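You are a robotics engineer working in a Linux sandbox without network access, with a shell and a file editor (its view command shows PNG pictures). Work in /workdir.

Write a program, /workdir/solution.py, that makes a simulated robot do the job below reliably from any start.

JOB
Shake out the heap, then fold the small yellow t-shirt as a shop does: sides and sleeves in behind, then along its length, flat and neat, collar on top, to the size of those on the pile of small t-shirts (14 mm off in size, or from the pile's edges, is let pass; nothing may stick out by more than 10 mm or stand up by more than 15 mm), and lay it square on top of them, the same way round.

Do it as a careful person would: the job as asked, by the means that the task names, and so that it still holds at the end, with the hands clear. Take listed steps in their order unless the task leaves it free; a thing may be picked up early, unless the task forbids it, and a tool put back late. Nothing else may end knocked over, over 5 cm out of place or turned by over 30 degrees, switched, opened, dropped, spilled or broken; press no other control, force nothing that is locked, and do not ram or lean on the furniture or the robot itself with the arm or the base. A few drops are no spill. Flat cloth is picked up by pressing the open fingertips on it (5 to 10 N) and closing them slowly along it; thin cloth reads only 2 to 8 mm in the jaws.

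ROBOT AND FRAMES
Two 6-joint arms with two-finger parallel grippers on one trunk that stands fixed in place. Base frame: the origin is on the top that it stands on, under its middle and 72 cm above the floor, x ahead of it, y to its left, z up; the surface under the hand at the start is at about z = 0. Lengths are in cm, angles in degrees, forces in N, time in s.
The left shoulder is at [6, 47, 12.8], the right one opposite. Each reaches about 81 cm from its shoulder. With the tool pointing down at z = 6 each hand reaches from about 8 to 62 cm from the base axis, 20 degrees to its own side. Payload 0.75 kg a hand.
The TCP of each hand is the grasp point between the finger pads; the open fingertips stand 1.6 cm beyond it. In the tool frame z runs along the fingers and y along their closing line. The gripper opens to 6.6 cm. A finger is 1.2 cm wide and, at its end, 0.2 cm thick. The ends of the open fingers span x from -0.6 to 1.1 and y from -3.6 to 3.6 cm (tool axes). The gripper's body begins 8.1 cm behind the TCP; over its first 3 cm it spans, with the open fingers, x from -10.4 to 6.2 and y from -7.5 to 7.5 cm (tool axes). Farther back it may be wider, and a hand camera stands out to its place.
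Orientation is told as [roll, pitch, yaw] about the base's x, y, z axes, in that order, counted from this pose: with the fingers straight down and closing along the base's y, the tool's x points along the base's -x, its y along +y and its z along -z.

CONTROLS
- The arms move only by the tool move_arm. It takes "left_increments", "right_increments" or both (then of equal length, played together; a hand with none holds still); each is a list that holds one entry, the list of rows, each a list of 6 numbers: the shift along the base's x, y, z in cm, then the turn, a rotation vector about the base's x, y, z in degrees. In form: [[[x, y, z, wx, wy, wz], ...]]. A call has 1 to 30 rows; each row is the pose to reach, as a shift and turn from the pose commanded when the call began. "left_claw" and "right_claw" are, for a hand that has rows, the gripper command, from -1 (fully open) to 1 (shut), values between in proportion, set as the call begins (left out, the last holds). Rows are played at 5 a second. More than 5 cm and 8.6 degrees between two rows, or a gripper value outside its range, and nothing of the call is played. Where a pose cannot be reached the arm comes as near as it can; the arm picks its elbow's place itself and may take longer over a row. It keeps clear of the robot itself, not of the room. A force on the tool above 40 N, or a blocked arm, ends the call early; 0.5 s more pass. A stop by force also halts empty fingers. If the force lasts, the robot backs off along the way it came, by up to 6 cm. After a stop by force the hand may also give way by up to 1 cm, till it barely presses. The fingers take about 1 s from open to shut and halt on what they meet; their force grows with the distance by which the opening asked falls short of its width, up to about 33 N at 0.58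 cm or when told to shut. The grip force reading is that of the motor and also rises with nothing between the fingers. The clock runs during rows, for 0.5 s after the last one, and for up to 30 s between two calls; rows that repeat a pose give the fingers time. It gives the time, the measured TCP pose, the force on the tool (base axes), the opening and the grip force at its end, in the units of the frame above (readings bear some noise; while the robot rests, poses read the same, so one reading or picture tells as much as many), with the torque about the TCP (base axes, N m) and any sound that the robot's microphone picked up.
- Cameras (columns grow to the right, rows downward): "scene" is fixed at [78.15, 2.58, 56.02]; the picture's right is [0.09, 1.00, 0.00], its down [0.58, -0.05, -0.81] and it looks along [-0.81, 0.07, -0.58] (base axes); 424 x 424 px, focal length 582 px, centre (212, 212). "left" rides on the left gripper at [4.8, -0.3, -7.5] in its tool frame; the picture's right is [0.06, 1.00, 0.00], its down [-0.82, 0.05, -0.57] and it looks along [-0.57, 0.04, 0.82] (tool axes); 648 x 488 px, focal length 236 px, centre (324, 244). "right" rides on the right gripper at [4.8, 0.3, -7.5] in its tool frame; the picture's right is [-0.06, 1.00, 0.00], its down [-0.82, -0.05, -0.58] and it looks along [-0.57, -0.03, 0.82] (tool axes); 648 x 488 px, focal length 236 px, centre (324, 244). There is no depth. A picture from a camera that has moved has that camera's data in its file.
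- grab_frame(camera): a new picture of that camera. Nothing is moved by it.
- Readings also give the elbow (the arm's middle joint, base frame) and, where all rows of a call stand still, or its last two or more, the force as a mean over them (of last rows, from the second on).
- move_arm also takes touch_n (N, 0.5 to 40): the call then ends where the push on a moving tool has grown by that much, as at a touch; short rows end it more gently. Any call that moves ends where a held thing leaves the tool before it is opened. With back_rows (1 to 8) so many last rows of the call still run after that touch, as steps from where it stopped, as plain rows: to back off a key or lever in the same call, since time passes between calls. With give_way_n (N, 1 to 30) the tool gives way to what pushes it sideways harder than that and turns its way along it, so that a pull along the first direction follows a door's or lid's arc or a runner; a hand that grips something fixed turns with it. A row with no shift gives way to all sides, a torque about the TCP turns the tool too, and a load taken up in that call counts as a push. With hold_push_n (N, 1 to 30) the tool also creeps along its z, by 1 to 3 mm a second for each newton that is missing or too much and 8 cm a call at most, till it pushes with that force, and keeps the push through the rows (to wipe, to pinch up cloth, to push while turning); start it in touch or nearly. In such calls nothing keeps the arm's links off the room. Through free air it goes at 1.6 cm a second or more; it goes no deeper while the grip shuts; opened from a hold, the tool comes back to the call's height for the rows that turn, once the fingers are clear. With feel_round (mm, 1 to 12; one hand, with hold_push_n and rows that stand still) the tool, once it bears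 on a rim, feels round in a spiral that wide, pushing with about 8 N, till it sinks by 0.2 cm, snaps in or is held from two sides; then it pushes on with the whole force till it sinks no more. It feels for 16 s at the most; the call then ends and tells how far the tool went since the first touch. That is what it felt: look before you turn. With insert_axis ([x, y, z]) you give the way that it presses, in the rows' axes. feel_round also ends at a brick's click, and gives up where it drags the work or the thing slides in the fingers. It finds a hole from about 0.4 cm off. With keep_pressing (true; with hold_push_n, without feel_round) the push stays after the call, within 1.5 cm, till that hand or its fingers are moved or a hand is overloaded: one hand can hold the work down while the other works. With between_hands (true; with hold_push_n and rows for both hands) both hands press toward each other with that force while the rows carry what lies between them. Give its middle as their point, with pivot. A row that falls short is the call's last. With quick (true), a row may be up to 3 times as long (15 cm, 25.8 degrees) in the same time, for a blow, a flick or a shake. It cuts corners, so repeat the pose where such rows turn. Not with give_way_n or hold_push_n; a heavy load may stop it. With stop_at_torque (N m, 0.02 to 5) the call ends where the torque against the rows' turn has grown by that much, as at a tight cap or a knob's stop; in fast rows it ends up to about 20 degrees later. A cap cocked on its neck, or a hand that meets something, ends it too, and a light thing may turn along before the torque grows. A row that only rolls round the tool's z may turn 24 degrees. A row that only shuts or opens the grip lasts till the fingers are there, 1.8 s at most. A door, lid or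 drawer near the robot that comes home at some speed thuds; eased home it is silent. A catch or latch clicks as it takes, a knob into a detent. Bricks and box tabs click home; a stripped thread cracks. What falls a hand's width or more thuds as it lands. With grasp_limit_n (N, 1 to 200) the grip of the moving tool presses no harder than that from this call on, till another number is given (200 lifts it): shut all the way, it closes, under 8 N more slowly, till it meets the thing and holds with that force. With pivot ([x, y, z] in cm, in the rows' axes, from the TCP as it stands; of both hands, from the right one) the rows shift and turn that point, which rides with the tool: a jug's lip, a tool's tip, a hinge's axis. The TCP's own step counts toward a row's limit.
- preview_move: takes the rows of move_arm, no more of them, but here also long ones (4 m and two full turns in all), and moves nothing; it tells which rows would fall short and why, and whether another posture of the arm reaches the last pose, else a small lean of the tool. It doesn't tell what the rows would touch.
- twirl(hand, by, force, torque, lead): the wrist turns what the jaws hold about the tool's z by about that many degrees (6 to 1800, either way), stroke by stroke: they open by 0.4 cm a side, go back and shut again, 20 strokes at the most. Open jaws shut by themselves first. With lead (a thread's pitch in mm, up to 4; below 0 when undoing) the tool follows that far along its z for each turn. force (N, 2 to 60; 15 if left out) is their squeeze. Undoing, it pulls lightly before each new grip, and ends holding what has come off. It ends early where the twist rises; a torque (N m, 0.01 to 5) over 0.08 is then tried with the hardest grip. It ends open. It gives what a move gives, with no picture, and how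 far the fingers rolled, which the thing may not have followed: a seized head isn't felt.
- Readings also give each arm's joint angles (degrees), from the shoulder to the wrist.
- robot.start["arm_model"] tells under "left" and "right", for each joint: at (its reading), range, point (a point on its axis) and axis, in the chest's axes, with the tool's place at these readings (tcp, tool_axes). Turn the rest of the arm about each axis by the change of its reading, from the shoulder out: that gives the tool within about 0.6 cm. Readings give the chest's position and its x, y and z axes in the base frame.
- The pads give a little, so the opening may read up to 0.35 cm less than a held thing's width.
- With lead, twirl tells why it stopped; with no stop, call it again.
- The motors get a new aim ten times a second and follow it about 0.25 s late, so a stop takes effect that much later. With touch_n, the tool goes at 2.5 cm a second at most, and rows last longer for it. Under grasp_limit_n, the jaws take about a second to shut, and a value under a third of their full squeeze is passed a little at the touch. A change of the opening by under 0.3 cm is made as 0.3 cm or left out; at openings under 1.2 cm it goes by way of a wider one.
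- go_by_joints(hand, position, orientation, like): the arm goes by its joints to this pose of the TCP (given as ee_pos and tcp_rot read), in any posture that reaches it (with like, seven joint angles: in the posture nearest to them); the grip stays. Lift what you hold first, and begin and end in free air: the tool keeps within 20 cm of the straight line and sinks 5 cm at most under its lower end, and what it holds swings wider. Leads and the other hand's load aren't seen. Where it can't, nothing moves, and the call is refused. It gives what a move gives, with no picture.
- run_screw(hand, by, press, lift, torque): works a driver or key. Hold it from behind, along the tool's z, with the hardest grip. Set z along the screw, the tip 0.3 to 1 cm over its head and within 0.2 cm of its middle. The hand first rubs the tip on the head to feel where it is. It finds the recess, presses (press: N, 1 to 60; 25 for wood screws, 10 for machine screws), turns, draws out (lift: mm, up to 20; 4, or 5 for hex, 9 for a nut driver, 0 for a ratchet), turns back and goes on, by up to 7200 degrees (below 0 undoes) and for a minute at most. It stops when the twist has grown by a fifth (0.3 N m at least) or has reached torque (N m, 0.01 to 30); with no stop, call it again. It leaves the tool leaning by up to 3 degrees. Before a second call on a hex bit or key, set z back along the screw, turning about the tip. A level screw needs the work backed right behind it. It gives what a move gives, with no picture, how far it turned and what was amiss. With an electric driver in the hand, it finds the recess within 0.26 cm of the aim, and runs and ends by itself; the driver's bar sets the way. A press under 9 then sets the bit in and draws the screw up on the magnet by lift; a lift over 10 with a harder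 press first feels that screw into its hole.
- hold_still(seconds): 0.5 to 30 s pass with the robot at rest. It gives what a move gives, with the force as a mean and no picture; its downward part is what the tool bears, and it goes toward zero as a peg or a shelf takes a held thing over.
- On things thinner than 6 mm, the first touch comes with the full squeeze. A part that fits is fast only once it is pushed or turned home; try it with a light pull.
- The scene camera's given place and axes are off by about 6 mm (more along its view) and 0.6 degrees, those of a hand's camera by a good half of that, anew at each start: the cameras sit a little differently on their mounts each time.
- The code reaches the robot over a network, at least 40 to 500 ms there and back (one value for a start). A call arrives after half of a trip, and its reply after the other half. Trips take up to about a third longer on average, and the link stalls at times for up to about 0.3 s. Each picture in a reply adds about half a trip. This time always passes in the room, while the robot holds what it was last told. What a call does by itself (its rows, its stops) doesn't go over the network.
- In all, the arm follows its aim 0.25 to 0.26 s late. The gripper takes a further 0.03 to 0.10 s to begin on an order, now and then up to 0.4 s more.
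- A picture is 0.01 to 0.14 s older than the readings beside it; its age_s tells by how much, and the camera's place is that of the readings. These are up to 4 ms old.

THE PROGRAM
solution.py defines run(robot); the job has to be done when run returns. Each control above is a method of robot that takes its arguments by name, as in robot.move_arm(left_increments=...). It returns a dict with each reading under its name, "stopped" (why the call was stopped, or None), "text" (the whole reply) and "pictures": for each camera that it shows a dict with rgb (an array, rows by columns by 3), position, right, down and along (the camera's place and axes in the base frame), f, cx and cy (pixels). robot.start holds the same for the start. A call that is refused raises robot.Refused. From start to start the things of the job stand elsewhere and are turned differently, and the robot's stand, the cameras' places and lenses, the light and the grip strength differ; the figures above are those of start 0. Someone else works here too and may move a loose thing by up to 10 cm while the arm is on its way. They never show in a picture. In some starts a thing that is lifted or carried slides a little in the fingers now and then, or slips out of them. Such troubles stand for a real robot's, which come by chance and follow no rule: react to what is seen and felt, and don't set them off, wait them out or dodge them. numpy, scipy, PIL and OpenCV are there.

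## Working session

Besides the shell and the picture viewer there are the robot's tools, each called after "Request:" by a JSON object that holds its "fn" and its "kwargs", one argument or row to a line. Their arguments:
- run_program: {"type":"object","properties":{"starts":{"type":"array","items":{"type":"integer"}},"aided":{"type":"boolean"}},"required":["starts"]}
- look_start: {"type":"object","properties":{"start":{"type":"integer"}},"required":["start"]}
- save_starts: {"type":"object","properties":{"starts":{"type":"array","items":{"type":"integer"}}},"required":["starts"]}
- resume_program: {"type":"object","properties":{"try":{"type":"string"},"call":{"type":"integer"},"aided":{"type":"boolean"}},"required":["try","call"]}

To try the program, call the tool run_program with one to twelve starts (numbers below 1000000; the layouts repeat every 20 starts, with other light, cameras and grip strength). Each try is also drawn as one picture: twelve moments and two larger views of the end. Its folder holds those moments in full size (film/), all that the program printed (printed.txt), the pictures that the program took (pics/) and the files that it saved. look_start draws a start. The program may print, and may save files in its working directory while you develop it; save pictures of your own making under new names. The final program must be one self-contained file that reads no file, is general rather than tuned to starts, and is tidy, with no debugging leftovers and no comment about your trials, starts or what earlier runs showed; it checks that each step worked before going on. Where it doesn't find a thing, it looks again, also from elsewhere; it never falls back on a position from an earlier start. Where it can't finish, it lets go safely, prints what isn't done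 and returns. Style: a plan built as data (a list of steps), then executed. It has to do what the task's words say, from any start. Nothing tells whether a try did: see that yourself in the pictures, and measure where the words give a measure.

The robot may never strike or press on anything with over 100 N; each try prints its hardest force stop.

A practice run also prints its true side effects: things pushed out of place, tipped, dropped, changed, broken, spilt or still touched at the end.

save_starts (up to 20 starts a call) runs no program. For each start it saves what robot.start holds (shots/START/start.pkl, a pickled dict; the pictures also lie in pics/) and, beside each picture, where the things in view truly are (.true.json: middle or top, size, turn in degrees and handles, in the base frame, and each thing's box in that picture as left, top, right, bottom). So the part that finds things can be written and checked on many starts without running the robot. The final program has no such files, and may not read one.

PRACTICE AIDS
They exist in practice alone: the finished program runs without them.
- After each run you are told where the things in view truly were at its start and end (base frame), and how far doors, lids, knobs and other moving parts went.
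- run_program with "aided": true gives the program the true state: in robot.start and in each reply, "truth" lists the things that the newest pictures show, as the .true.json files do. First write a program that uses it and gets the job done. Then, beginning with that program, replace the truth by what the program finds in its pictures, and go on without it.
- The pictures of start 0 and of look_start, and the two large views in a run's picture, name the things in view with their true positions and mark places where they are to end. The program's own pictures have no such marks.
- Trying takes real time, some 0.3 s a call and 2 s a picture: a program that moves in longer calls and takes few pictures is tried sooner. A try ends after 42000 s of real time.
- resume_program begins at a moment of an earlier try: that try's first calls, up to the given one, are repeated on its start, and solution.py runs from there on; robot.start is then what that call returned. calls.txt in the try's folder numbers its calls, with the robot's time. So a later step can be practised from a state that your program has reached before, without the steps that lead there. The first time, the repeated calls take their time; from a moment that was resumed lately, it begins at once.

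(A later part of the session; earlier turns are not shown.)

View /workdir/view/a.jpg

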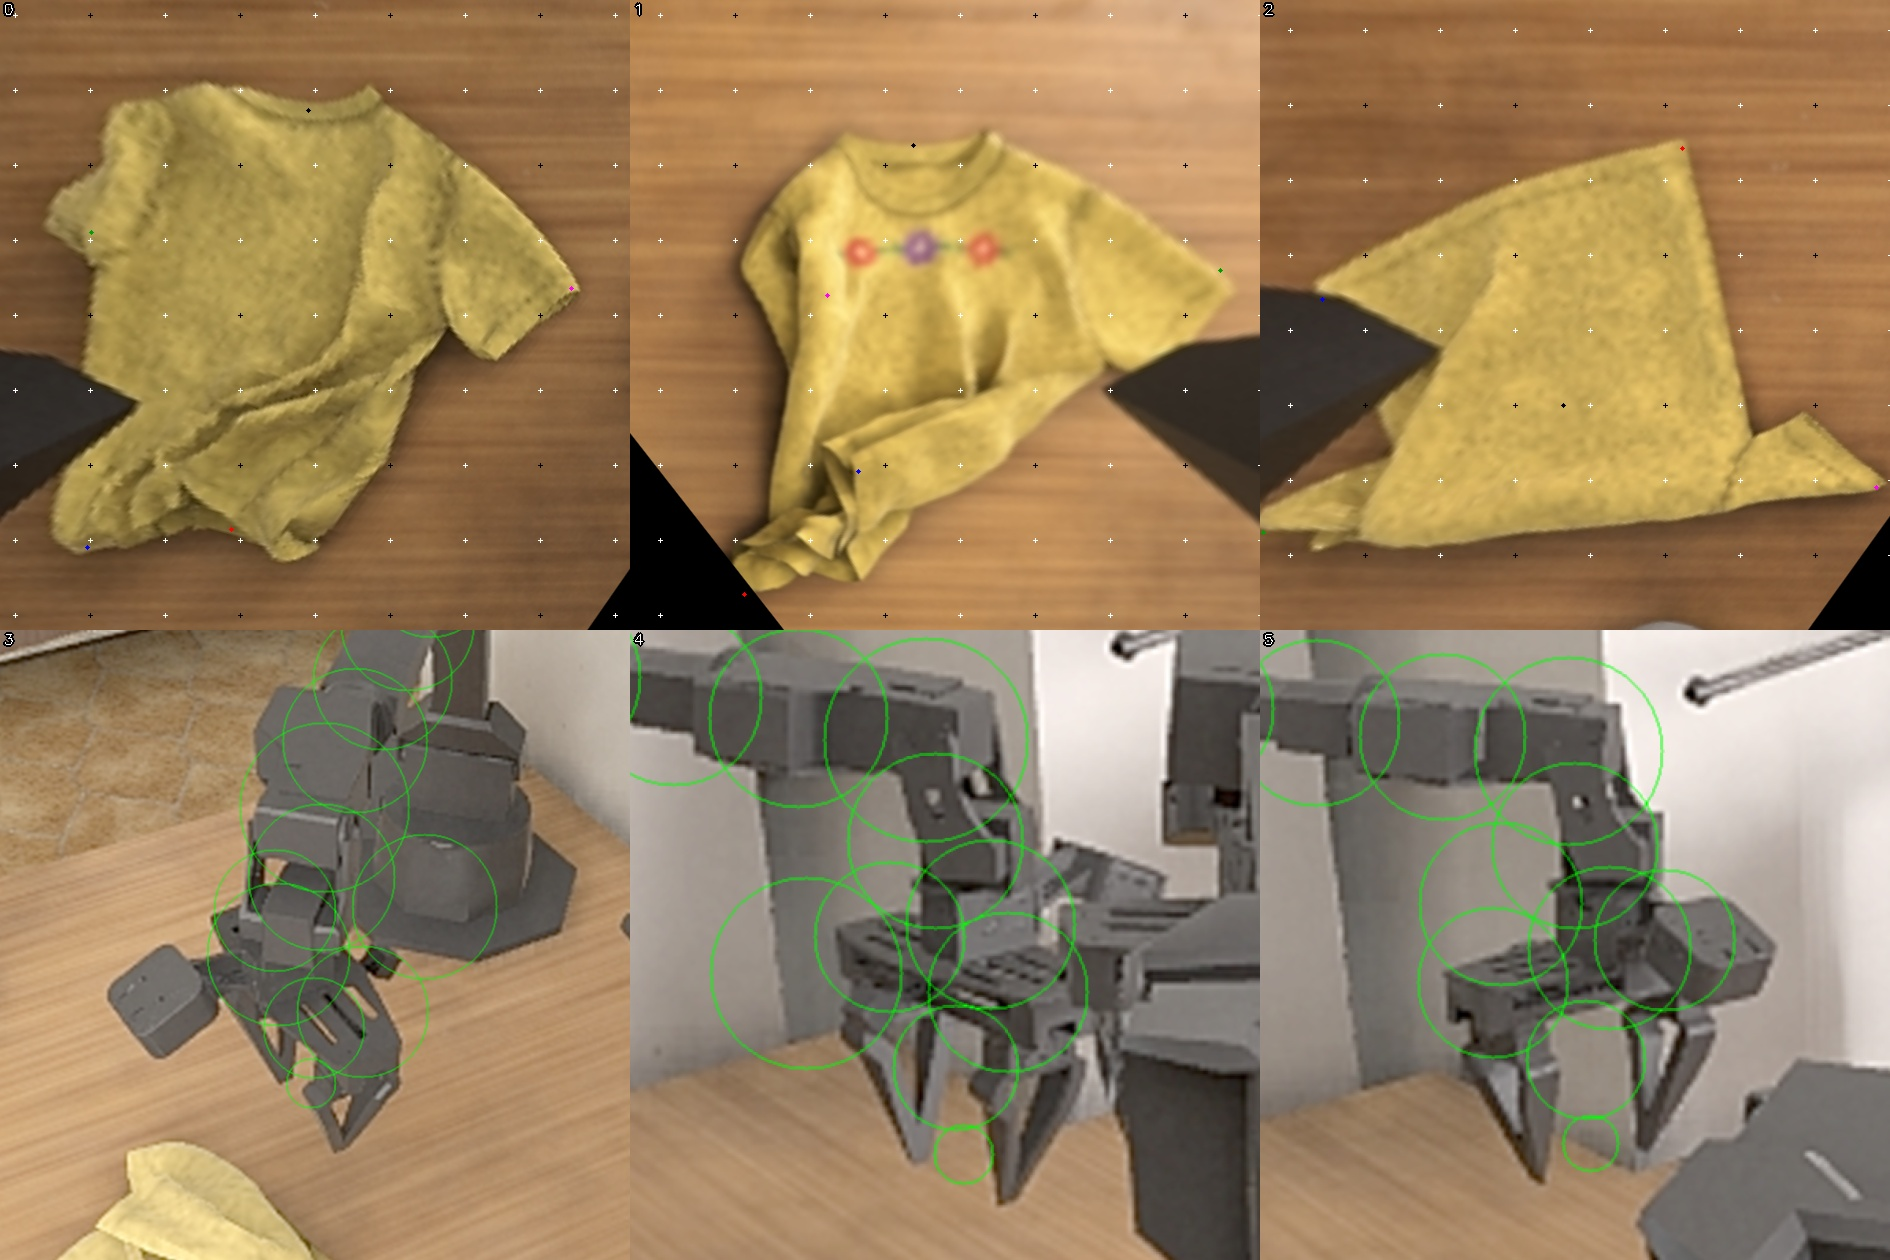

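```bash
cd /workdir; ls; ls src dev runs; wc -l src/* dev/*.py; cat src/a_base.py
```

```text
dev
pics
runs
shots
solution.py
src
start0
view
dev:
__pycache__
cal.py
cal_004_start0.pkl
cal_004_start2.pkl
core.py
ex.py
fake.py
lib.py
mont.py
rec.py
show.py
t1.py
tr.py
vis.py

runs:
002_start1
003_start0
004_start0
004_start17
004_start19
004_start2
004_start5
004_start7
005_start0
005_start1
005_start10
005_start12
005_start15
005_start17
005_start2
005_start3
005_start4
005_start5
005_start6
005_start9

src:
a_base.py
b_see.py
c_move.py
  133 src/a_base.py
  179 src/b_see.py
   75 src/c_move.py
  131 dev/cal.py
  387 dev/core.py
   45 dev/ex.py
   31 dev/fake.py
   79 dev/lib.py
   16 dev/mont.py
   39 dev/rec.py
   26 dev/show.py
   18 dev/t1.py
   14 dev/tr.py
   12 dev/vis.py
 1185 total
import itertools
from typing import NamedTuple

import cv2
import numpy as np
from scipy.optimize import least_squares
from scipy.spatial import cKDTree
from scipy.spatial.transform import Rotation

# ---------------------------------------------------------------- geometry

HANDS = ("left", "right")
SIDE = {"left": 1, "right": -1}
OTHER = {"left": "right", "right": "left"}
SHOULDER = {hand: np.array([6.0, 47.0 * SIDE[hand], 12.8]) for hand in HANDS}
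UPPER_ARM, FOREARM, WRIST_TO_TIP, TCP_TO_TIP = 30.6, 30.0, 21.6, 1.6
FULL_GAP = 6.6
UP = np.array([0.0, 0.0, 1.0])


def norm(v):
    return np.linalg.norm(v, axis=-1)


def unit(v):
    return np.asarray(v, float) / max(norm(v), 1e-9)


def at(point, z=0.0):
    """The point at height z over or under the given one."""
    return np.array([point[0], point[1], z], float)


def heading(degrees):
    return np.array([np.cos(np.radians(degrees)), np.sin(np.radians(degrees)), 0.0])


def azimuth(v):
    return np.degrees(np.arctan2(v[1], v[0]))


def wrap(degrees):
    return (degrees + 180) % 360 - 180


def turn(vector):
    """Rotation matrix of a rotation vector in degrees."""
    return cv2.Rodrigues(np.radians(np.asarray(vector, float)))[0]


def turn_between(a, b):
    return Rotation.from_matrix(b @ a.T).as_rotvec(degrees=True)


def attitude(yaw, lean=0.0, toward=None):
    """The fingers turned by yaw, their tips leaning toward an azimuth (the yaw, if none is given)."""
    return turn(lean * heading((yaw if toward is None else toward) - 90)) @ turn(yaw * UP)


class Pose(NamedTuple):
    """The point between the fingertips, and the hand's turn from pointing straight down."""
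    tip: np.ndarray
    rot: np.ndarray

    @property
    def tcp(self):
        return self.tip + TCP_TO_TIP * self.rot[:, 2]

    def shifted(self, by):
        return Pose(self.tip + by, self.rot)

    def toward(self, other, part):
        return Pose(self.tip + part * (other.tip - self.tip),
                    turn(part * turn_between(self.rot, other.rot)) @ self.rot)


def outward(hand, point):
    """Azimuth of a point as seen from the hand's shoulder."""
    return azimuth(at(point) - SHOULDER[hand])


def joint_lines(hand, pose):
    """A point on each of the six joint axes and its direction, from the shoulder out."""
    shoulder, along = SHOULDER[hand], -pose.rot[:, 2]
    wrist = pose.tip - WRIST_TO_TIP * along
    span = np.clip(norm(wrist - shoulder), 5, UPPER_ARM + FOREARM - 0.01)
    across = heading(outward(hand, wrist) + 90)
    rise = np.degrees(np.arccos((UPPER_ARM ** 2 + span ** 2 - FOREARM ** 2) / (2 * UPPER_ARM * span)))
    elbow = shoulder + UPPER_ARM * turn(-rise * across) @ unit(wrist - shoulder)
    forearm = unit(wrist - elbow)
    return [(shoulder, UP), (shoulder, across), (elbow, across), (wrist, forearm),
            (wrist, unit(np.cross(forearm, along))), (wrist, along)]


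def in_reach(hand, pose):
    """Whether the arm gets there well inside its joints' ranges and with the wrist bent."""
    _, (shoulder, across), _, (wrist, forearm), (_, hinge), (_, along) = joint_lines(hand, pose)
    bend = np.degrees(np.arccos(np.clip(forearm @ along, -1, 1)))
    return bool(18 < norm(wrist - shoulder) < 59.0 and 18 < bend < 121
                and hinge @ across > -0.2 and hinge @ pose.rot[:, 1] > -0.94)


def displaced(lines, offsets, point, rot):
    """Where a frame on the hand gets to when each joint is turned by its offset."""
    for (origin, axis), offset in zip(lines[::-1], offsets[::-1]):
        step = turn(axis * offset)
        point, rot = origin + step @ (point - origin), step @ rot
    return point, rot


# Balls (x, y, z, radius) round the fingers, their rail, the camera block and the wrist, from the fingertips.
HAND_BALLS = np.array([[0, 0, 1.5, 1.5], [0, 0, 6, 3], [0, -5, 11.2, 3.6], [0, 5, 11.2, 3.6], [2.5, 0, 12.5, 4],
                       [-7, 0, 12.5, 4.2], [0, 0, 17, 4], [0, 0, 21.6, 4.5]])


def arm_balls(hand, pose):
    """Balls that cover the hand and the forearm."""
    _, _, (elbow, _), (wrist, _), _, _ = joint_lines(hand, pose)
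    return np.r_[np.c_[pose.tip + HAND_BALLS[:, :3] @ pose.rot.T, HAND_BALLS[:, 3]],
                 np.c_[np.linspace(wrist, elbow, 6)[1:], np.full(5, 4.0)]]


def room_between(poses):
    a, b = (arm_balls(hand, poses[hand]) for hand in HANDS)
    return (norm(a[:, None, :3] - b[:, :3]) - a[:, 3:] - b[:, 3]).min()


def room_to_post(hand, pose):
    """Clearance from the post that stands in the robot's middle."""
    balls = arm_balls(hand, pose)
    return (norm(balls[:, :2]) - balls[:, 3] - np.where(balls[:, 2] < 14, 4.5, 2.5)).min()
```

```bash
cd /workdir; cat src/b_see.py; cat src/c_move.py
```

```text
# ---------------------------------------------------------------- cameras

CELL = 0.25
MAP_ORIGIN = np.array([-4.0, -68.0])
MAP = np.stack(np.meshgrid(np.arange(MAP_ORIGIN[0], 74, CELL), np.arange(MAP_ORIGIN[1], 50, CELL), [0.0],
                           indexing="ij"), -1)[:, :, 0]
# How far each camera's data may be off: six joint offsets, then the mount's shift and turn.
SPREAD = {"left": np.array([1.2, 0.5, 0.5, 3, 3, 3, 0.25, 0.25, 0.25, 0.3, 0.3, 0.3]),
          "right": np.array([1.2, 0.5, 0.5, 3, 3, 3, 0.25, 0.25, 0.25, 0.3, 0.3, 0.3]),
          "scene": np.array([0.5, 0.5, 0.8, 0.5, 0.5, 0.5])}


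def blur(image, sigma):
    return cv2.GaussianBlur(np.asarray(image, np.float32), (0, 0), sigma)


def disc(radius):
    return cv2.getStructuringElement(cv2.MORPH_ELLIPSE, (2 * radius + 1, 2 * radius + 1))


def grown(mask, radius):
    return cv2.dilate(mask.astype(np.uint8), disc(radius)) > 0


def shrunk(mask, radius):
    return cv2.erode(mask.astype(np.uint8), disc(radius)) > 0


def largest(mask):
    count, labels, stats, _ = cv2.connectedComponentsWithStats(mask.astype(np.uint8))
    return labels == 1 + stats[1:, cv2.CC_STAT_AREA].argmax() if count > 1 else mask


class View:
    """One picture, its camera's place, and what each pixel shows by its colour."""

    def __init__(self, camera, picture, reading):
        self.camera, self.rgb, self.focal = camera, picture["rgb"], picture["f"]
        self.centre = np.array([picture["cx"], picture["cy"]]) - 0.5
        axes = np.array([picture["right"], picture["down"], picture["along"]]).T
        self.told = np.array(picture["position"], float), Rotation.from_matrix(axes).as_matrix()
        self.place, self.axes = self.told
        self.lines = joint_lines(camera, reading) if camera in HANDS else []
        self.light = np.log(self.rgb.sum(2, dtype=np.float32) + 30)
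        self._sort_colours()

    def _sort_colours(self):
        """Colours are judged against the table's, which takes out the camera's cast and exposure."""
        smooth = blur(self.rgb, 0.8) + 3
        red, green, blue = np.log(smooth).transpose(2, 0, 1)
        warm, gold, level = red - green, green - blue, smooth.sum(2)
        rows, columns = np.indices(level.shape)
        rays = self.rays(np.stack([columns, rows], -1))
        spots = self.place + rays * (self.place[2] / np.maximum(-rays[..., 2:], 1e-3))
        table = (abs(spots[..., 0] - 35) < 30) & (abs(spots[..., 1] + 5) < 50) & (warm > 0.2) & (level > 130)
        if table.sum() < 500:
            table = level >= np.median(level)
        warm0, gold0, level0 = (np.median(a[table]) for a in (warm, gold, level))
        self.tint = (gold - gold0) - 1.5 * (warm - warm0)
        self.pale = (gold0 + warm0) - (gold + warm)
        self.level = level / level0
        self.yellow = (self.tint > 0.23) & (self.pale < 0.35) & (self.level > 0.2)
        self.robot = (self.pale > 0.4) & (self.level < 0.95) | (self.level < 0.2)
        self.wood = shrunk((abs(self.tint) < 0.2) & (abs(self.pale) < 0.4) & (self.level > 0.35), 2)

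    def correct(self, error):
        place, axes = self.told
        self.place, self.axes = displaced(self.lines, error[:-6], place + axes @ error[-6:-3], axes @ turn(error[-3:]))

    def rays(self, pixels):
        flat = (pixels - self.centre) / self.focal
        return np.concatenate([flat, np.ones_like(flat[..., :1])], -1) @ self.axes.T

    def spots(self, pixels, z=0.0):
        rays = self.rays(pixels)
        return self.place + rays * ((z - self.place[2]) / rays[..., 2:])

    def pixels(self, points):
        local = (points - self.place) @ self.axes
        return self.centre + self.focal * local[..., :2] / np.maximum(local[..., 2:], 1e-2)

    def sample(self, image, points):
        """The values that an image of this view has at a grid of points; zero outside of the view."""
        where = np.clip(self.pixels(points), -9, 9999).astype(np.float32)
        return cv2.remap(np.asarray(image, np.float32), where, None, cv2.INTER_LINEAR)


def feature_matches(views):
    """Pairs of pixels that show the same spot of the room, for the pairs of views of one hand."""
    sift = cv2.SIFT_create(2000, contrastThreshold=0.01)
    found = [sift.detectAndCompute(cv2.cvtColor(view.rgb, cv2.COLOR_RGB2GRAY), None) for view in views]
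    matches = []
    for (a, (keys_a, marks_a)), (b, (keys_b, marks_b)) in itertools.combinations(zip(views, found), 2):
        if a.camera != b.camera or min(len(keys_a), len(keys_b)) < 25:
            continue
        pairs = np.array([keys_a[best.queryIdx].pt + keys_b[best.trainIdx].pt
                          for best, second in cv2.BFMatcher().knnMatch(marks_a, marks_b, k=2)
                          if best.distance < 0.75 * second.distance]).reshape(-1, 4) - 0.25
        pairs = pairs[norm(pairs[:, :2] - pairs[:, 2:]) > 3]
        if len(pairs) < 25:
            continue
        _, agree = cv2.findEssentialMat((pairs[:, :2] - a.centre) / a.focal, (pairs[:, 2:] - b.centre) / b.focal,
                                        np.eye(3), cv2.RANSAC, 0.999, 1 / a.focal)
        if agree is not None and np.count_nonzero(agree) >= 22:
            pairs = pairs[agree.ravel() > 0]
            matches.append((a, b, pairs[::1 + len(pairs) // 150]))
    return matches


def grain_map(view):
    """The table's grain as seen from straight above, and where the view shows it."""
    shown = (view.sample(view.wood, MAP) > 0.5) & (norm(MAP - at(view.place)) < 1.7 * view.place[2])
    light = view.sample(blur(view.light, 0.8), MAP) * shown
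    fine, coarse = (blur(light, sigma) / (blur(shown, sigma) + 1e-4) for sigma in (0.7, 2.5))
    shown = shrunk(shown, 3)
    return np.clip(fine - coarse, -0.05, 0.05) * shown, shown


def grain_matches(views, search, half=14):
    """Pairs of pixels that show the same spot of the table, each with a weight for either direction."""
    matches = []
    grains = [grain_map(view) for view in views]
    wide = half + search
    for (a, (grain_a, shown_a)), (b, (grain_b, shown_b)) in itertools.combinations(zip(views, grains), 2):
        shared = cv2.blur(np.float32(shown_a & shown_b), (2 * half + 1, 2 * half + 1))
        rows = []
        for i, j in wide + 18 * np.argwhere(shared[wide:-wide:18, wide:-wide:18] > 0.97):
            score = cv2.matchTemplate(grain_b[i - wide:i + wide + 1, j - wide:j + wide + 1],
                                      grain_a[i - half:i + half + 1, j - half:j + half + 1], cv2.TM_CCOEFF_NORMED)
            u, v = np.unravel_index(score.argmax(), score.shape)
            if score[u, v] < 0.55 or min(u, v) == 0 or max(u, v) == 2 * search:
                continue
            peak = score[u - 1:u + 2, v - 1:v + 2].astype(float)
            slope = np.array([peak[2, 1] - peak[0, 1], peak[1, 2] - peak[1, 0]]) / 2
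            skew = (peak[0, 2] + peak[2, 0] - peak[2, 2] - peak[0, 0]) / 4
            curve = np.array([[2 * peak[1, 1] - peak[2, 1] - peak[0, 1], skew],
                              [skew, 2 * peak[1, 1] - peak[1, 2] - peak[1, 0]]])
            sharpness, directions = np.linalg.eigh(curve)
            if sharpness[0] > 1e-6:
                shift = np.clip(np.linalg.solve(curve, slope), -1, 1) + [u - search, v - search]
                weight = (directions * np.sqrt(sharpness / sharpness[1]) * [0.5, 1]).T
                rows.append(np.r_[a.pixels(MAP[i, j]), b.pixels(MAP[i, j] + at(shift * CELL)), weight.ravel()])
        if len(rows) > 3:
            matches.append((a, b, np.array(rows)))
    return matches


def fit_camera_errors(views):
    """The errors that make all views agree, and for each hand how many spots of the table bear them out."""
    def errors(scaled):
        return {name: part * SPREAD[name] for name, part in zip(SPREAD, np.split(scaled, [12, 24]))}

    def off_line(a, b, pairs):
        rays_a, rays_b, base = a.rays(pairs[:, :2]), b.rays(pairs[:, 2:]), b.place - a.place
        plane_a, plane_b = np.cross(base, rays_a), np.cross(base, rays_b)
        scale = np.hypot(norm(plane_b @ a.axes[:, :2]), norm(plane_a @ b.axes[:, :2]))
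        return a.focal * (rays_a * plane_b).sum(1) / scale

    def off_spot(a, b, rows):
        apart = (a.spots(rows[:, :2]) - b.spots(rows[:, 2:4]))[:, :2]
        return np.einsum("nij,nj->ni", rows[:, 4:].reshape(-1, 2, 2), apart) / 0.1

    def misfit(scaled):
        for view in views:
            view.correct(errors(scaled)[view.camera])
        off = np.concatenate([[0.0]] + [off_line(*m) for m in features] + [off_spot(*m).ravel() for m in grain])
        return np.r_[off / (1 + off ** 2) ** 0.4, 1.5 * scaled]

    features, grain, scaled = feature_matches(views), [], np.zeros(30)
    for search in (0, 12, 6):
        if search:
            grain = grain_matches(views, search)
        scaled = least_squares(misfit, scaled, max_nfev=30, ftol=1e-4).x
        misfit(scaled)
    support = {hand: sum(int((norm(off_spot(*m)) < 1).sum()) for m in grain if hand in (m[0].camera, m[1].camera))
               for hand in HANDS}
    return errors(scaled), support


# ---------------------------------------------------------------- arms

class Setback(Exception):
    """A step did not work out."""


class Arms:
    """Moves the fingertips to true poses, making up for the errors that the cameras have shown."""

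    def __init__(self, robot):
        self.robot, self.state = robot, robot.start
        self.errors = {name: 0 * spread for name, spread in SPREAD.items()}
        self.command = {hand: self.reading(hand) for hand in HANDS}
        self.aim = dict(self.command)

    def reading(self, hand):
        rot = Rotation.from_euler("xyz", self.state[hand + "_tcp_rot"], degrees=True).as_matrix()
        return Pose(np.array(self.state[hand + "_ee_pos"]) - TCP_TO_TIP * rot[:, 2], rot)

    def pose(self, hand):
        reading = self.reading(hand)
        return Pose(*displaced(joint_lines(hand, reading), self.errors[hand][:6], *reading))

    def gap(self, hand):
        return self.state[hand + "_finger_gap"]

    def look(self, camera):
        picture = self.robot.grab_frame(camera=camera)["pictures"][camera]
        view = View(camera, picture, self.reading(camera) if camera in HANDS else None)
        view.correct(self.errors[camera])
        return view

    def play(self, paths, gaps=None, **options):
        """Play one pose a row for each hand; gaps are the finger openings to set at the start."""
        count = max(map(len, paths.values()))
        for first in range(0, count, 30):
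            call, ends = dict(options), {}
            for hand, path in paths.items():
                poses = [path[min(row, len(path) - 1)] for row in range(first, min(first + 30, count))]
                told = [Pose(*displaced(joint_lines(hand, p), -self.errors[hand][:6], *p)) for p in poses]
                start = self.command[hand]
                call[hand + "_increments"] = [[np.r_[p.tcp - start.tcp, turn_between(start.rot, p.rot)].tolist()
                                               for p in told]]
                if gaps and hand in gaps:
                    call[hand + "_claw"] = float(1 - 2 * gaps[hand] / FULL_GAP)
                ends[hand] = told[-1], poses[-1]
            self.state = self.robot.move_arm(**call)
            for hand in paths:
                self.command[hand], self.aim[hand] = ends[hand]
                if self.state["stopped"] or "hold_push_n" in options:
                    self.take_stock(hand)
            if self.state["stopped"]:
                return False
        return True

    def take_stock(self, hand):
        """Count the next move from where the hand has got to, which makes up for its trailing."""
        self.command[hand], self.aim[hand] = self.reading(hand), self.pose(hand)

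    def move(self, *stations, gaps=None, step=4.5, rest=0, **options):
        """Go through stations ({hand: pose}) on straight lines, by step cm a row at the most."""
        quick = step > 4.5
        paths = {hand: [self.aim[hand]] for station in stations for hand in station}
        for station in stations:
            legs = {hand: (path[-1], station.get(hand, path[-1])) for hand, path in paths.items()}
            rows = max(max(norm(b.tip - a.tip) / step, norm(turn_between(a.rot, b.rot)) / (20 if quick else 7.5))
                       for a, b in legs.values())
            rows = max(1, int(np.ceil(rows)))
            for hand, (a, b) in legs.items():
                paths[hand] += [a.toward(b, (row + 1) / rows) for row in range(rows)]
        if quick:
            options["quick"] = True
        return self.play({hand: path[1:] + path[-1:] * rest for hand, path in paths.items()}, gaps, **options)
```

```bash
cd /workdir; cat dev/ex.py; cat dev/rec.py; cat dev/fake.py; cat solution.py; cat dev/show.py dev/tr.py dev/mont.py
```

```text
from core import *
from rec import *
def P(h,x,y,z,yaw=None,lean=0):
    p=np.array([x,y,z],float); a=outward(h,p)
    return Pose(p,attitude(a if yaw is None else yaw,lean,a))
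SURVEY={'left':P('left',24,25,40,-55,15),'right':P('right',24,-19,39,58,15)}
CAL=[{'left':P('left',22,12,21,0),'right':P('right',28,-35,21,0)},
     {'left':P('left',38,14,16,-90),'right':P('right',34,-30,28,90)},
     {'left':P('left',36,12,26,-50,28),'right':P('right',32,-14,18,60,0)},SURVEY]
def calibrate(A):
    V=[View(c,p,A.reading(c) if c in HANDS else None) for c,p in A.robot.start['pictures'].items()]
    for st in CAL:
        A.move(st,step=10,rest=1); V+=[A.look(h) for h in HANDS]
    A.errors,s=fit_camera_errors(V); A.robot.say('cal',s,{k:np.round(v,3).tolist() for k,v in A.errors.items()})
    for h in HANDS: A.take_stock(h)
def survey(A):
    A.move(SURVEY,step=10,rest=1,gaps={h:6.6 for h in HANDS}); return [A.look(h) for h in HANDS]
def grips(h,p,close,play=0):
    out=[]
    for d in np.arange(-play,play+1,15):
        for yaw in (close+d-90,close+d+90):
            off=abs(wrap(yaw-outward(h,p)))
            if off>135: continue
            for lean in (0,10,20,30,38,-15):
                q=Pose(at(p),attitude(yaw,lean))
                if in_reach(h,q) and in_reach(h,q.shifted(5*UP)) and room_to_post(h,q)>1: out.append((abs(d)/30+abs(lean)/25+(off/100)**2,q))
    return sorted(out,key=lambda c:c[0])
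def pair(t1,t2,play):
    best=None
    for a,b in ((t1,t2),(t2,t1)):
        for (c1,q1),(c2,q2) in itertools.product(grips('left',*a,play)[:25],grips('right',*b,play)[:25]):
            c=c1+c2+(b[0][1]-a[0][1])/20
            if (best is None or c<best[0]) and room_between({'left':q1,'right':q2})>1: best=(c,{'left':q1,'right':q2})
def pinch(A,Q,gap=4.5,over=4,force=6):
    A.move({h:q.shifted(over*UP+5*q.rot[:,2]) for h,q in Q.items()},{h:q.shifted(over*UP) for h,q in Q.items()},step=10,rest=1,gaps={h:gap for h in Q})
    for h in Q: A.take_stock(h); A.look(h)
    A.move({h:q.shifted(0.2*UP) for h,q in Q.items()},step=2)
    A.play({h:[A.aim[h]]*3 for h in Q},{h:0 for h in Q},hold_push_n=force)
def release(A,hs,gap=3.5):
    A.play({h:[A.aim[h]]*2+[A.aim[h].shifted(k*A.aim[h].rot[:,2]) for k in (2,6)] for h in hs},{h:gap for h in hs})
def shake(A,hs,d,n=2):
    d=np.array(d,float)
    A.play({h:[A.aim[h].shifted(d),A.aim[h].shifted(d),A.aim[h],A.aim[h]]*n for h in hs},quick=True)
def both(x,half,z,lean=30,y=5): return {h:P(h,x,y+SIDE[h]*half,z,None,lean) for h in HANDS}
"""Development only: wraps the robot and records every call."""
import time, pickle, json, numpy as np, os, traceback
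class Rec:
    def __init__(s,robot):
        s._r=robot; s.start=robot.start; s.Refused=robot.Refused; s.t0=time.time(); s.n=0; s.f=open('trace.txt','w'); s.p=open('log.pk','wb'); s.last=robot.start
        s.things={}; s._truth(robot.start); s.dump(dict(what='start',reply=robot.start))
    def dump(s,e): pickle.dump(e,s.p); s.p.flush()
    def _truth(s,r):
        for t in r.get('truth') or []: s.things[t['name']]=t
    @property
    def shirt(s): return s.things.get('small yellow t-shirt')
    def say(s,*a): print('  >>',*a,file=s.f,flush=True); s.dump(dict(what='say',text=' '.join(map(str,a)),n=s.n))
    def __getattr__(s,name):
        def call(**k):
            r=getattr(s._r,name)(**k); s.n+=1; s._truth(r)
            if 'left_ee_pos' in r: s.last=r
            who='/'.join(f.name for f in traceback.extract_stack()[:-1] if f.name not in('<module>','run','play','move','main','call','<lambda>','_run_code','_run_module_as_main'))
            s.dump(dict(what=name,n=s.n,who=who,args=k,reply=r,last={a:b for a,b in s.last.items() if a!='pictures'}))
            o={a:b for a,b in k.items() if 'incr' not in a}
            print(f"#{s.n} {who} {o} t={r.get('t')} real={time.time()-s.t0:.0f}",file=s.f)
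            if 'left_ee_pos' in r:
                for h in ('left','right'):
                    if h+'_increments' in k: print('     ',h,len(k[h+'_increments'][0]),r[h+'_ee_pos'],r[h+'_tcp_rot'],'F',r[h+'_ft_force'],'gap',r[h+'_finger_gap'],r[h+'_grasp_force'],file=s.f)
                extra=r['text'].split('chest axes')[1].split('\n')[1:]
                if extra or r['stopped']: print('      !!',r['stopped'],extra,file=s.f)
                t=s.shirt
                if t: print('      shirt',t['own_corners'],t['neck'],t['lies_open'],t['top_z'],file=s.f)
            s.f.flush()
            return r
        return call
def start_number():
    import re
    m=re.search(r'start(\d+)',os.getcwd()); return int(m.group(1)) if m else 0
def load(run):
    out=[]
    with open(f'/workdir/runs/{run}/log.pk','rb') as f:
        while True:
            try: out.append(pickle.load(f))
            except EOFError: return out
"""Kinematic stand-in for the robot: only for catching crashes and row limits."""
import pickle, numpy as np, sys, os, importlib.util
from scipy.spatial.transform import Rotation as Rot
import core
class Fake:
    class Refused(Exception): pass
    def __init__(s,n):
        s.start=pickle.load(open(f'/workdir/shots/{n%20}/start.pkl','rb'))
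        import json; s.start['truth']=json.load(open(f'/workdir/shots/{n%20}/pics/000_scene.true.json'))['things']+json.load(open(f'/workdir/shots/{n%20}/pics/000_right.true.json'))['things']; s.st=dict(s.start); s.k=0
    def grab_frame(s,camera): s.k+=1; return {'pictures':{camera:s.start['pictures'][camera]},'text':'taken'}
    def move_arm(s,**k):
        s.st=dict(s.st); s.k+=1
        for h in('left','right'):
            if h+'_increments' not in k: continue
            rows=np.array(k[h+'_increments'][0]); assert 1<=len(rows)<=30; q=3 if k.get('quick') else 1
            a=np.r_[np.zeros((1,6)),rows]; assert np.linalg.norm(np.diff(a[:,:3],axis=0),axis=1).max()<=5*q,'step'
            r=Rot.from_rotvec(a[:,3:],degrees=True); assert np.degrees((r[1:]*r[:-1].inv()).magnitude()).max()<=8.6*q,'turn'
            R0=Rot.from_euler('xyz',s.st[h+'_tcp_rot'],degrees=True)
            for i,row in enumerate(rows):
                M=(r[i+1]*R0).as_matrix(); p=core.Pose(np.array(s.st[h+'_ee_pos'])+row[:3]-1.6*M[:,2],M); L=core.joint_lines(h,p)
                d=np.linalg.norm(L[3][0]-L[0][0]); b=np.degrees(np.arccos(L[3][1]@L[5][1]))
                if d>60 or not 12<b<124: print('  reach',s.k,h,i,np.round(p.tip),round(d,1),round(b))
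            s.st[h+'_ee_pos']=list(np.round(s.st[h+'_ee_pos']+rows[-1,:3],2)); s.st[h+'_tcp_rot']=list(np.round((r[-1]*R0).as_euler('xyz',degrees=True),1))
            if h+'_claw' in k: assert -1<=k[h+'_claw']<=1; s.st[h+'_finger_gap']=max(.4,3.3*(1-k[h+'_claw']))
        s.st['t']+=len(rows)*.2+.7
        return s.st
if __name__=='__main__':
    sp=importlib.util.spec_from_file_location('sol','/workdir/solution.py'); m=importlib.util.module_from_spec(sp); sp.loader.exec_module(m)
    import ex; ex.fit_camera_errors=lambda V:({k:0*v for k,v in core.SPREAD.items()},{})
    for n in sys.argv[1:]:
        os.makedirs(f'/tmp/f_start{n}',exist_ok=True); os.chdir(f'/tmp/f_start{n}'); f=Fake(int(n)); m.run(f); print(n,'t',f.st['t'])
import sys; sys.path.insert(0,'/workdir/dev')
from ex import *
def run(robot):
    R=Rec(robot); A=Arms(R); n=start_number()%20
    var={0:0,4:0,6:0,15:0,1:1,10:1,12:1,17:1,2:2,5:2,9:2,3:2}[n]
    C=lambda i:at(R.shirt['own_corners'][i])
    def tgt(i,ins=1.2):
        u=unit(at(R.shirt['centre'])-C(i)); return C(i)+ins*u,azimuth(u)+90
    def rope(h):
        s=SIDE[h]
        A.move({h:P(h,28,10*s,46,None,55)},step=9); shake(A,[h],(0,0,-7),2); A.look(OTHER[h])
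        A.move({h:P(h,30,-6*s+5,36,None,50)},{h:P(h,30,22*s+5,2,None,10)},step=6)
    def stretch(i,j,halves,z):
        old=0
        for hf in halves:
            A.move(both(28,hf,z,45)); d=norm(np.subtract(R.shirt['own_corners'][i],R.shirt['own_corners'][j]))
            R.say('stretch',2*hf,norm(A.pose('left').tip-A.pose('right').tip),d)
            if d-old<1.2: return hf-1
            old=d
        return hf
    def lay(hf,z,far):
        if far: A.move(both(17,hf,z,40),both(46,hf,2,15),step=6)
        else: A.move(both(42,hf,z-3,55),both(15,hf,2,15),step=6)
        release(A,HANDS); survey(A)
    def hem():
        Q=pair(tgt(0),tgt(1),45)
        if not Q: R.say('no pair'); return
        pinch(A,Q); A.move({h:A.aim[h].shifted(6*UP) for h in HANDS},both(28,8,37,45),step=8)
        hf=stretch(0,1,[9,10,11,12,13],37); A.look('scene'); shake(A,HANDS,(6,0,-3) if n%2 else (0,0,-7),2); lay(hf,35,n%3)
    calibrate(A)
    if var==0:
        pinch(A,{'left':grips('left',*tgt(2),45)[0][1]}); rope('left')
        A.look('right'); k=max(range(4),key=lambda i:norm(C(i)-A.pose('left').tip)); R.say('far end',k)
        pinch(A,{'right':grips('right',*tgt(k),45)[0][1]})
        d=norm(A.pose('left').tip-A.pose('right').tip)/2
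        A.move(both(28,d-2,28,45),step=8); hf=stretch(2,k,[d-1,d,d+1,d+2,d+3],28); shake(A,HANDS,(0,0,-7),1)
        A.move(both(20,hf,22,30),both(42,hf,2,15),step=6); release(A,HANDS); survey(A); hem()
    if var==1:
        pinch(A,{'left':grips('left',*tgt(0),45)[0][1]}); rope('left'); release(A,['left']); survey(A); hem(); hem()
    if var==2:
        pinch(A,pair(tgt(2),tgt(3,0.5),60),over=6)
        A.move({h:A.aim[h].shifted(8*UP) for h in HANDS},both(28,13,35,45),step=8)
        hf=stretch(2,3,[14,15,16,17,18,19,20],35); A.look('scene'); shake(A,HANDS,(6,0,-3) if n%2 else (0,0,-7),2); lay(hf,32,n%3); hem()
from core import *; from rec import load; from mont import mont
import ast, sys
def rd(last,h):
    a=Arms.__new__(Arms); a.state=last; return a.reading(h) if h in HANDS else None
def errors_of(log):
    t=[e['text'] for e in log if e['what']=='say' and e['text'].startswith('cal')]
    return {k:np.array(v) for k,v in ast.literal_eval(t[-1][t[-1].rindex('{'):]).items()}
def view_of(e,err):
    c,p=next(iter(e['reply']['pictures'].items())); v=View(c,p,rd(e['last'],c),*([e['last'].get(c+'_finger_gap')] if View.__init__.__code__.co_argcount>4 else [])); v.correct(err[c]); v.n=e['n']; v.who=e['who']
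    v.truth=next((t for t in e['reply'].get('truth') or [] if 'yellow' in t['name']),None); return v
def looks(log,who=''): return [e for e in log if e['what']=='grab_frame' and who in e['who']]
def top(v,c=(32,4),half=28,s=7,z=0.3):
    X,Y=np.meshgrid(c[0]+half-np.arange(2*half*s)/s,c[1]+half-np.arange(2*half*s)/s,indexing='ij')
    im=np.ascontiguousarray(v.sample(v.rgb[...,::-1],np.stack([X,Y,0*X+z],-1)).astype(np.uint8))
    px=lambda p:(int(round((c[1]+half-p[1])*s)),int(round((c[0]+half-p[0])*s)))
    if getattr(v,'truth',None):
        for p,col in zip(v.truth['own_corners']+[v.truth['neck']],[(0,0,255),(255,0,0),(0,160,0),(255,0,255),(0,0,0)]): cv2.circle(im,px(v.spots(v.pixels(np.array(p)),z)),2,col,-1)
    return im,px
if __name__=='__main__':
    who,cam,cols=sys.argv[1],sys.argv[2],int(sys.argv[3]); ims=[];labs=[]
    for run in sys.argv[4:]:
        log=load(run); err=errors_of(log)
        for e in looks(log,who):
            if cam not in e['args']['camera']: continue
            v=view_of(e,err); ims.append(top(v)[0]); labs.append(f"{run[9:]} #{v.n}")
    mont(ims,'/workdir/view/a.jpg',cols,min(392,1900//cols),labs)
import sys; from rec import load; import numpy as np
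run=sys.argv[1]; a,b=int(sys.argv[2]),int(sys.argv[3]); J='j' in sys.argv[4:]
f=lambda v,d=0:' '.join(f'{x:.{d}f}' for x in v)
for e in load(run):
    if not a<=e.get('n',0)<=b: continue
    if e['what']=='say': print('  >>',e['text'][:200])
    if e['what'] in('move_arm','hold_still','go_by_joints'):
        r=e['reply']; k=e['args']; s=f"#{e['n']} {e['who'].split('/')[-1]} t{r['t']}"
        for h in('left','right'):
            if h+'_increments' in k: s+=f" |{h[0].upper()} {f(r[h+'_ee_pos'],1)} F {f(r[h+'_ft_force'])} g{r[h+'_finger_gap']}"+(f" j {f(r[h+'_joint angles'])}" if J else '')
        t=[t for t in r.get('truth') or [] if 'yellow' in t['name']]
        if t and not J: s+=' || '+', '.join(f(p) for p in t[0]['own_corners'])
        if r['stopped']: s+=' !!'+r['stopped'][11:110]
        print(s)
import sys, cv2, numpy as np
def mont(files, out, cols=3, w=None, labels=None):
    ims=[cv2.imread(f) if isinstance(f,str) else f for f in files]
    if w is None: w=max(i.shape[1] for i in ims)
    ims=[cv2.resize(i,(w,int(i.shape[0]*w/i.shape[1])),interpolation=cv2.INTER_AREA) for i in ims]
    h=max(i.shape[0] for i in ims)
    rows=(len(ims)+cols-1)//cols
    M=np.zeros((rows*h,cols*w,3),np.uint8)
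    for k,i in enumerate(ims):
        i=i.copy()
        lab=labels[k] if labels else (files[k].split('/')[-1][:-4] if isinstance(files[k],str) else str(k))
        cv2.putText(i,lab,(3,14),0,0.5,(0,0,0),3); cv2.putText(i,lab,(3,14),0,0.5,(255,255,255),1)
        M[k//cols*h:k//cols*h+i.shape[0],k%cols*w:k%cols*w+w]=i
    cv2.imwrite(out,M)
if __name__=='__main__':
    mont(sys.argv[4:],sys.argv[1],int(sys.argv[2]),int(sys.argv[3]))
```

```bash
cd /workdir/dev; export OMP_NUM_THREADS=1; python3 show.py survey left 6 005_start0 005_start4 005_start6 005_start15 005_start1 005_start10 005_start12 005_start17 005_start2 005_start5 005_start9 005_start3; ls ../runs/005_start0 ../shots/0/pics; cat ../shots/0/pics/000_right.true.json
```

```text
../runs/005_start0:
calls.txt
film
film.png
log.pk
pics
printed.txt
solution.py
trace.txt

../shots/0/pics:
000_left.json
000_left.png
000_left.true.json
000_right.json
000_right.png
000_right.true.json
000_scene.json
000_scene.png
000_scene.true.json
{"time_s": 0.0, "things": [{"name": "small yellow t-shirt", "centre": [35.6, 7.1, 2.1], "corners": [[28.6, 11.4, 2.7], [25.6, 4.1, 0.9], [42.9, -1.9, 1.4], [45.2, 15.7, 0.3]], "top_z": 6.2, "own_corners": [[42.1, -0.5, 0.2], [41.7, 4.7, 2.2], [45.3, 14.6, 0.3], [25.8, 5.3, 0.1]], "lies_open": 0.26, "neck": [40.3, 14.9, 0.8], "box": [361, 0, 557, 191]}, {"name": "folded white t-shirt", "centre": [29.0, -26.8, 3.0], "size": [16.3, 17.8, 2.0], "yaw": -112.0, "tilt": 0, "foot_top_z": [2.0, 4.0], "box": [0, 0, 210, 178]}, {"name": "folded pink t-shirt", "centre": [29.2, -27.2, 1.0], "size": [16.3, 17.8, 2.0], "yaw": -113.0, "tilt": 0, "foot_top_z": [0.0, 2.0], "box": [189, 0, 213, 165]}]}
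```

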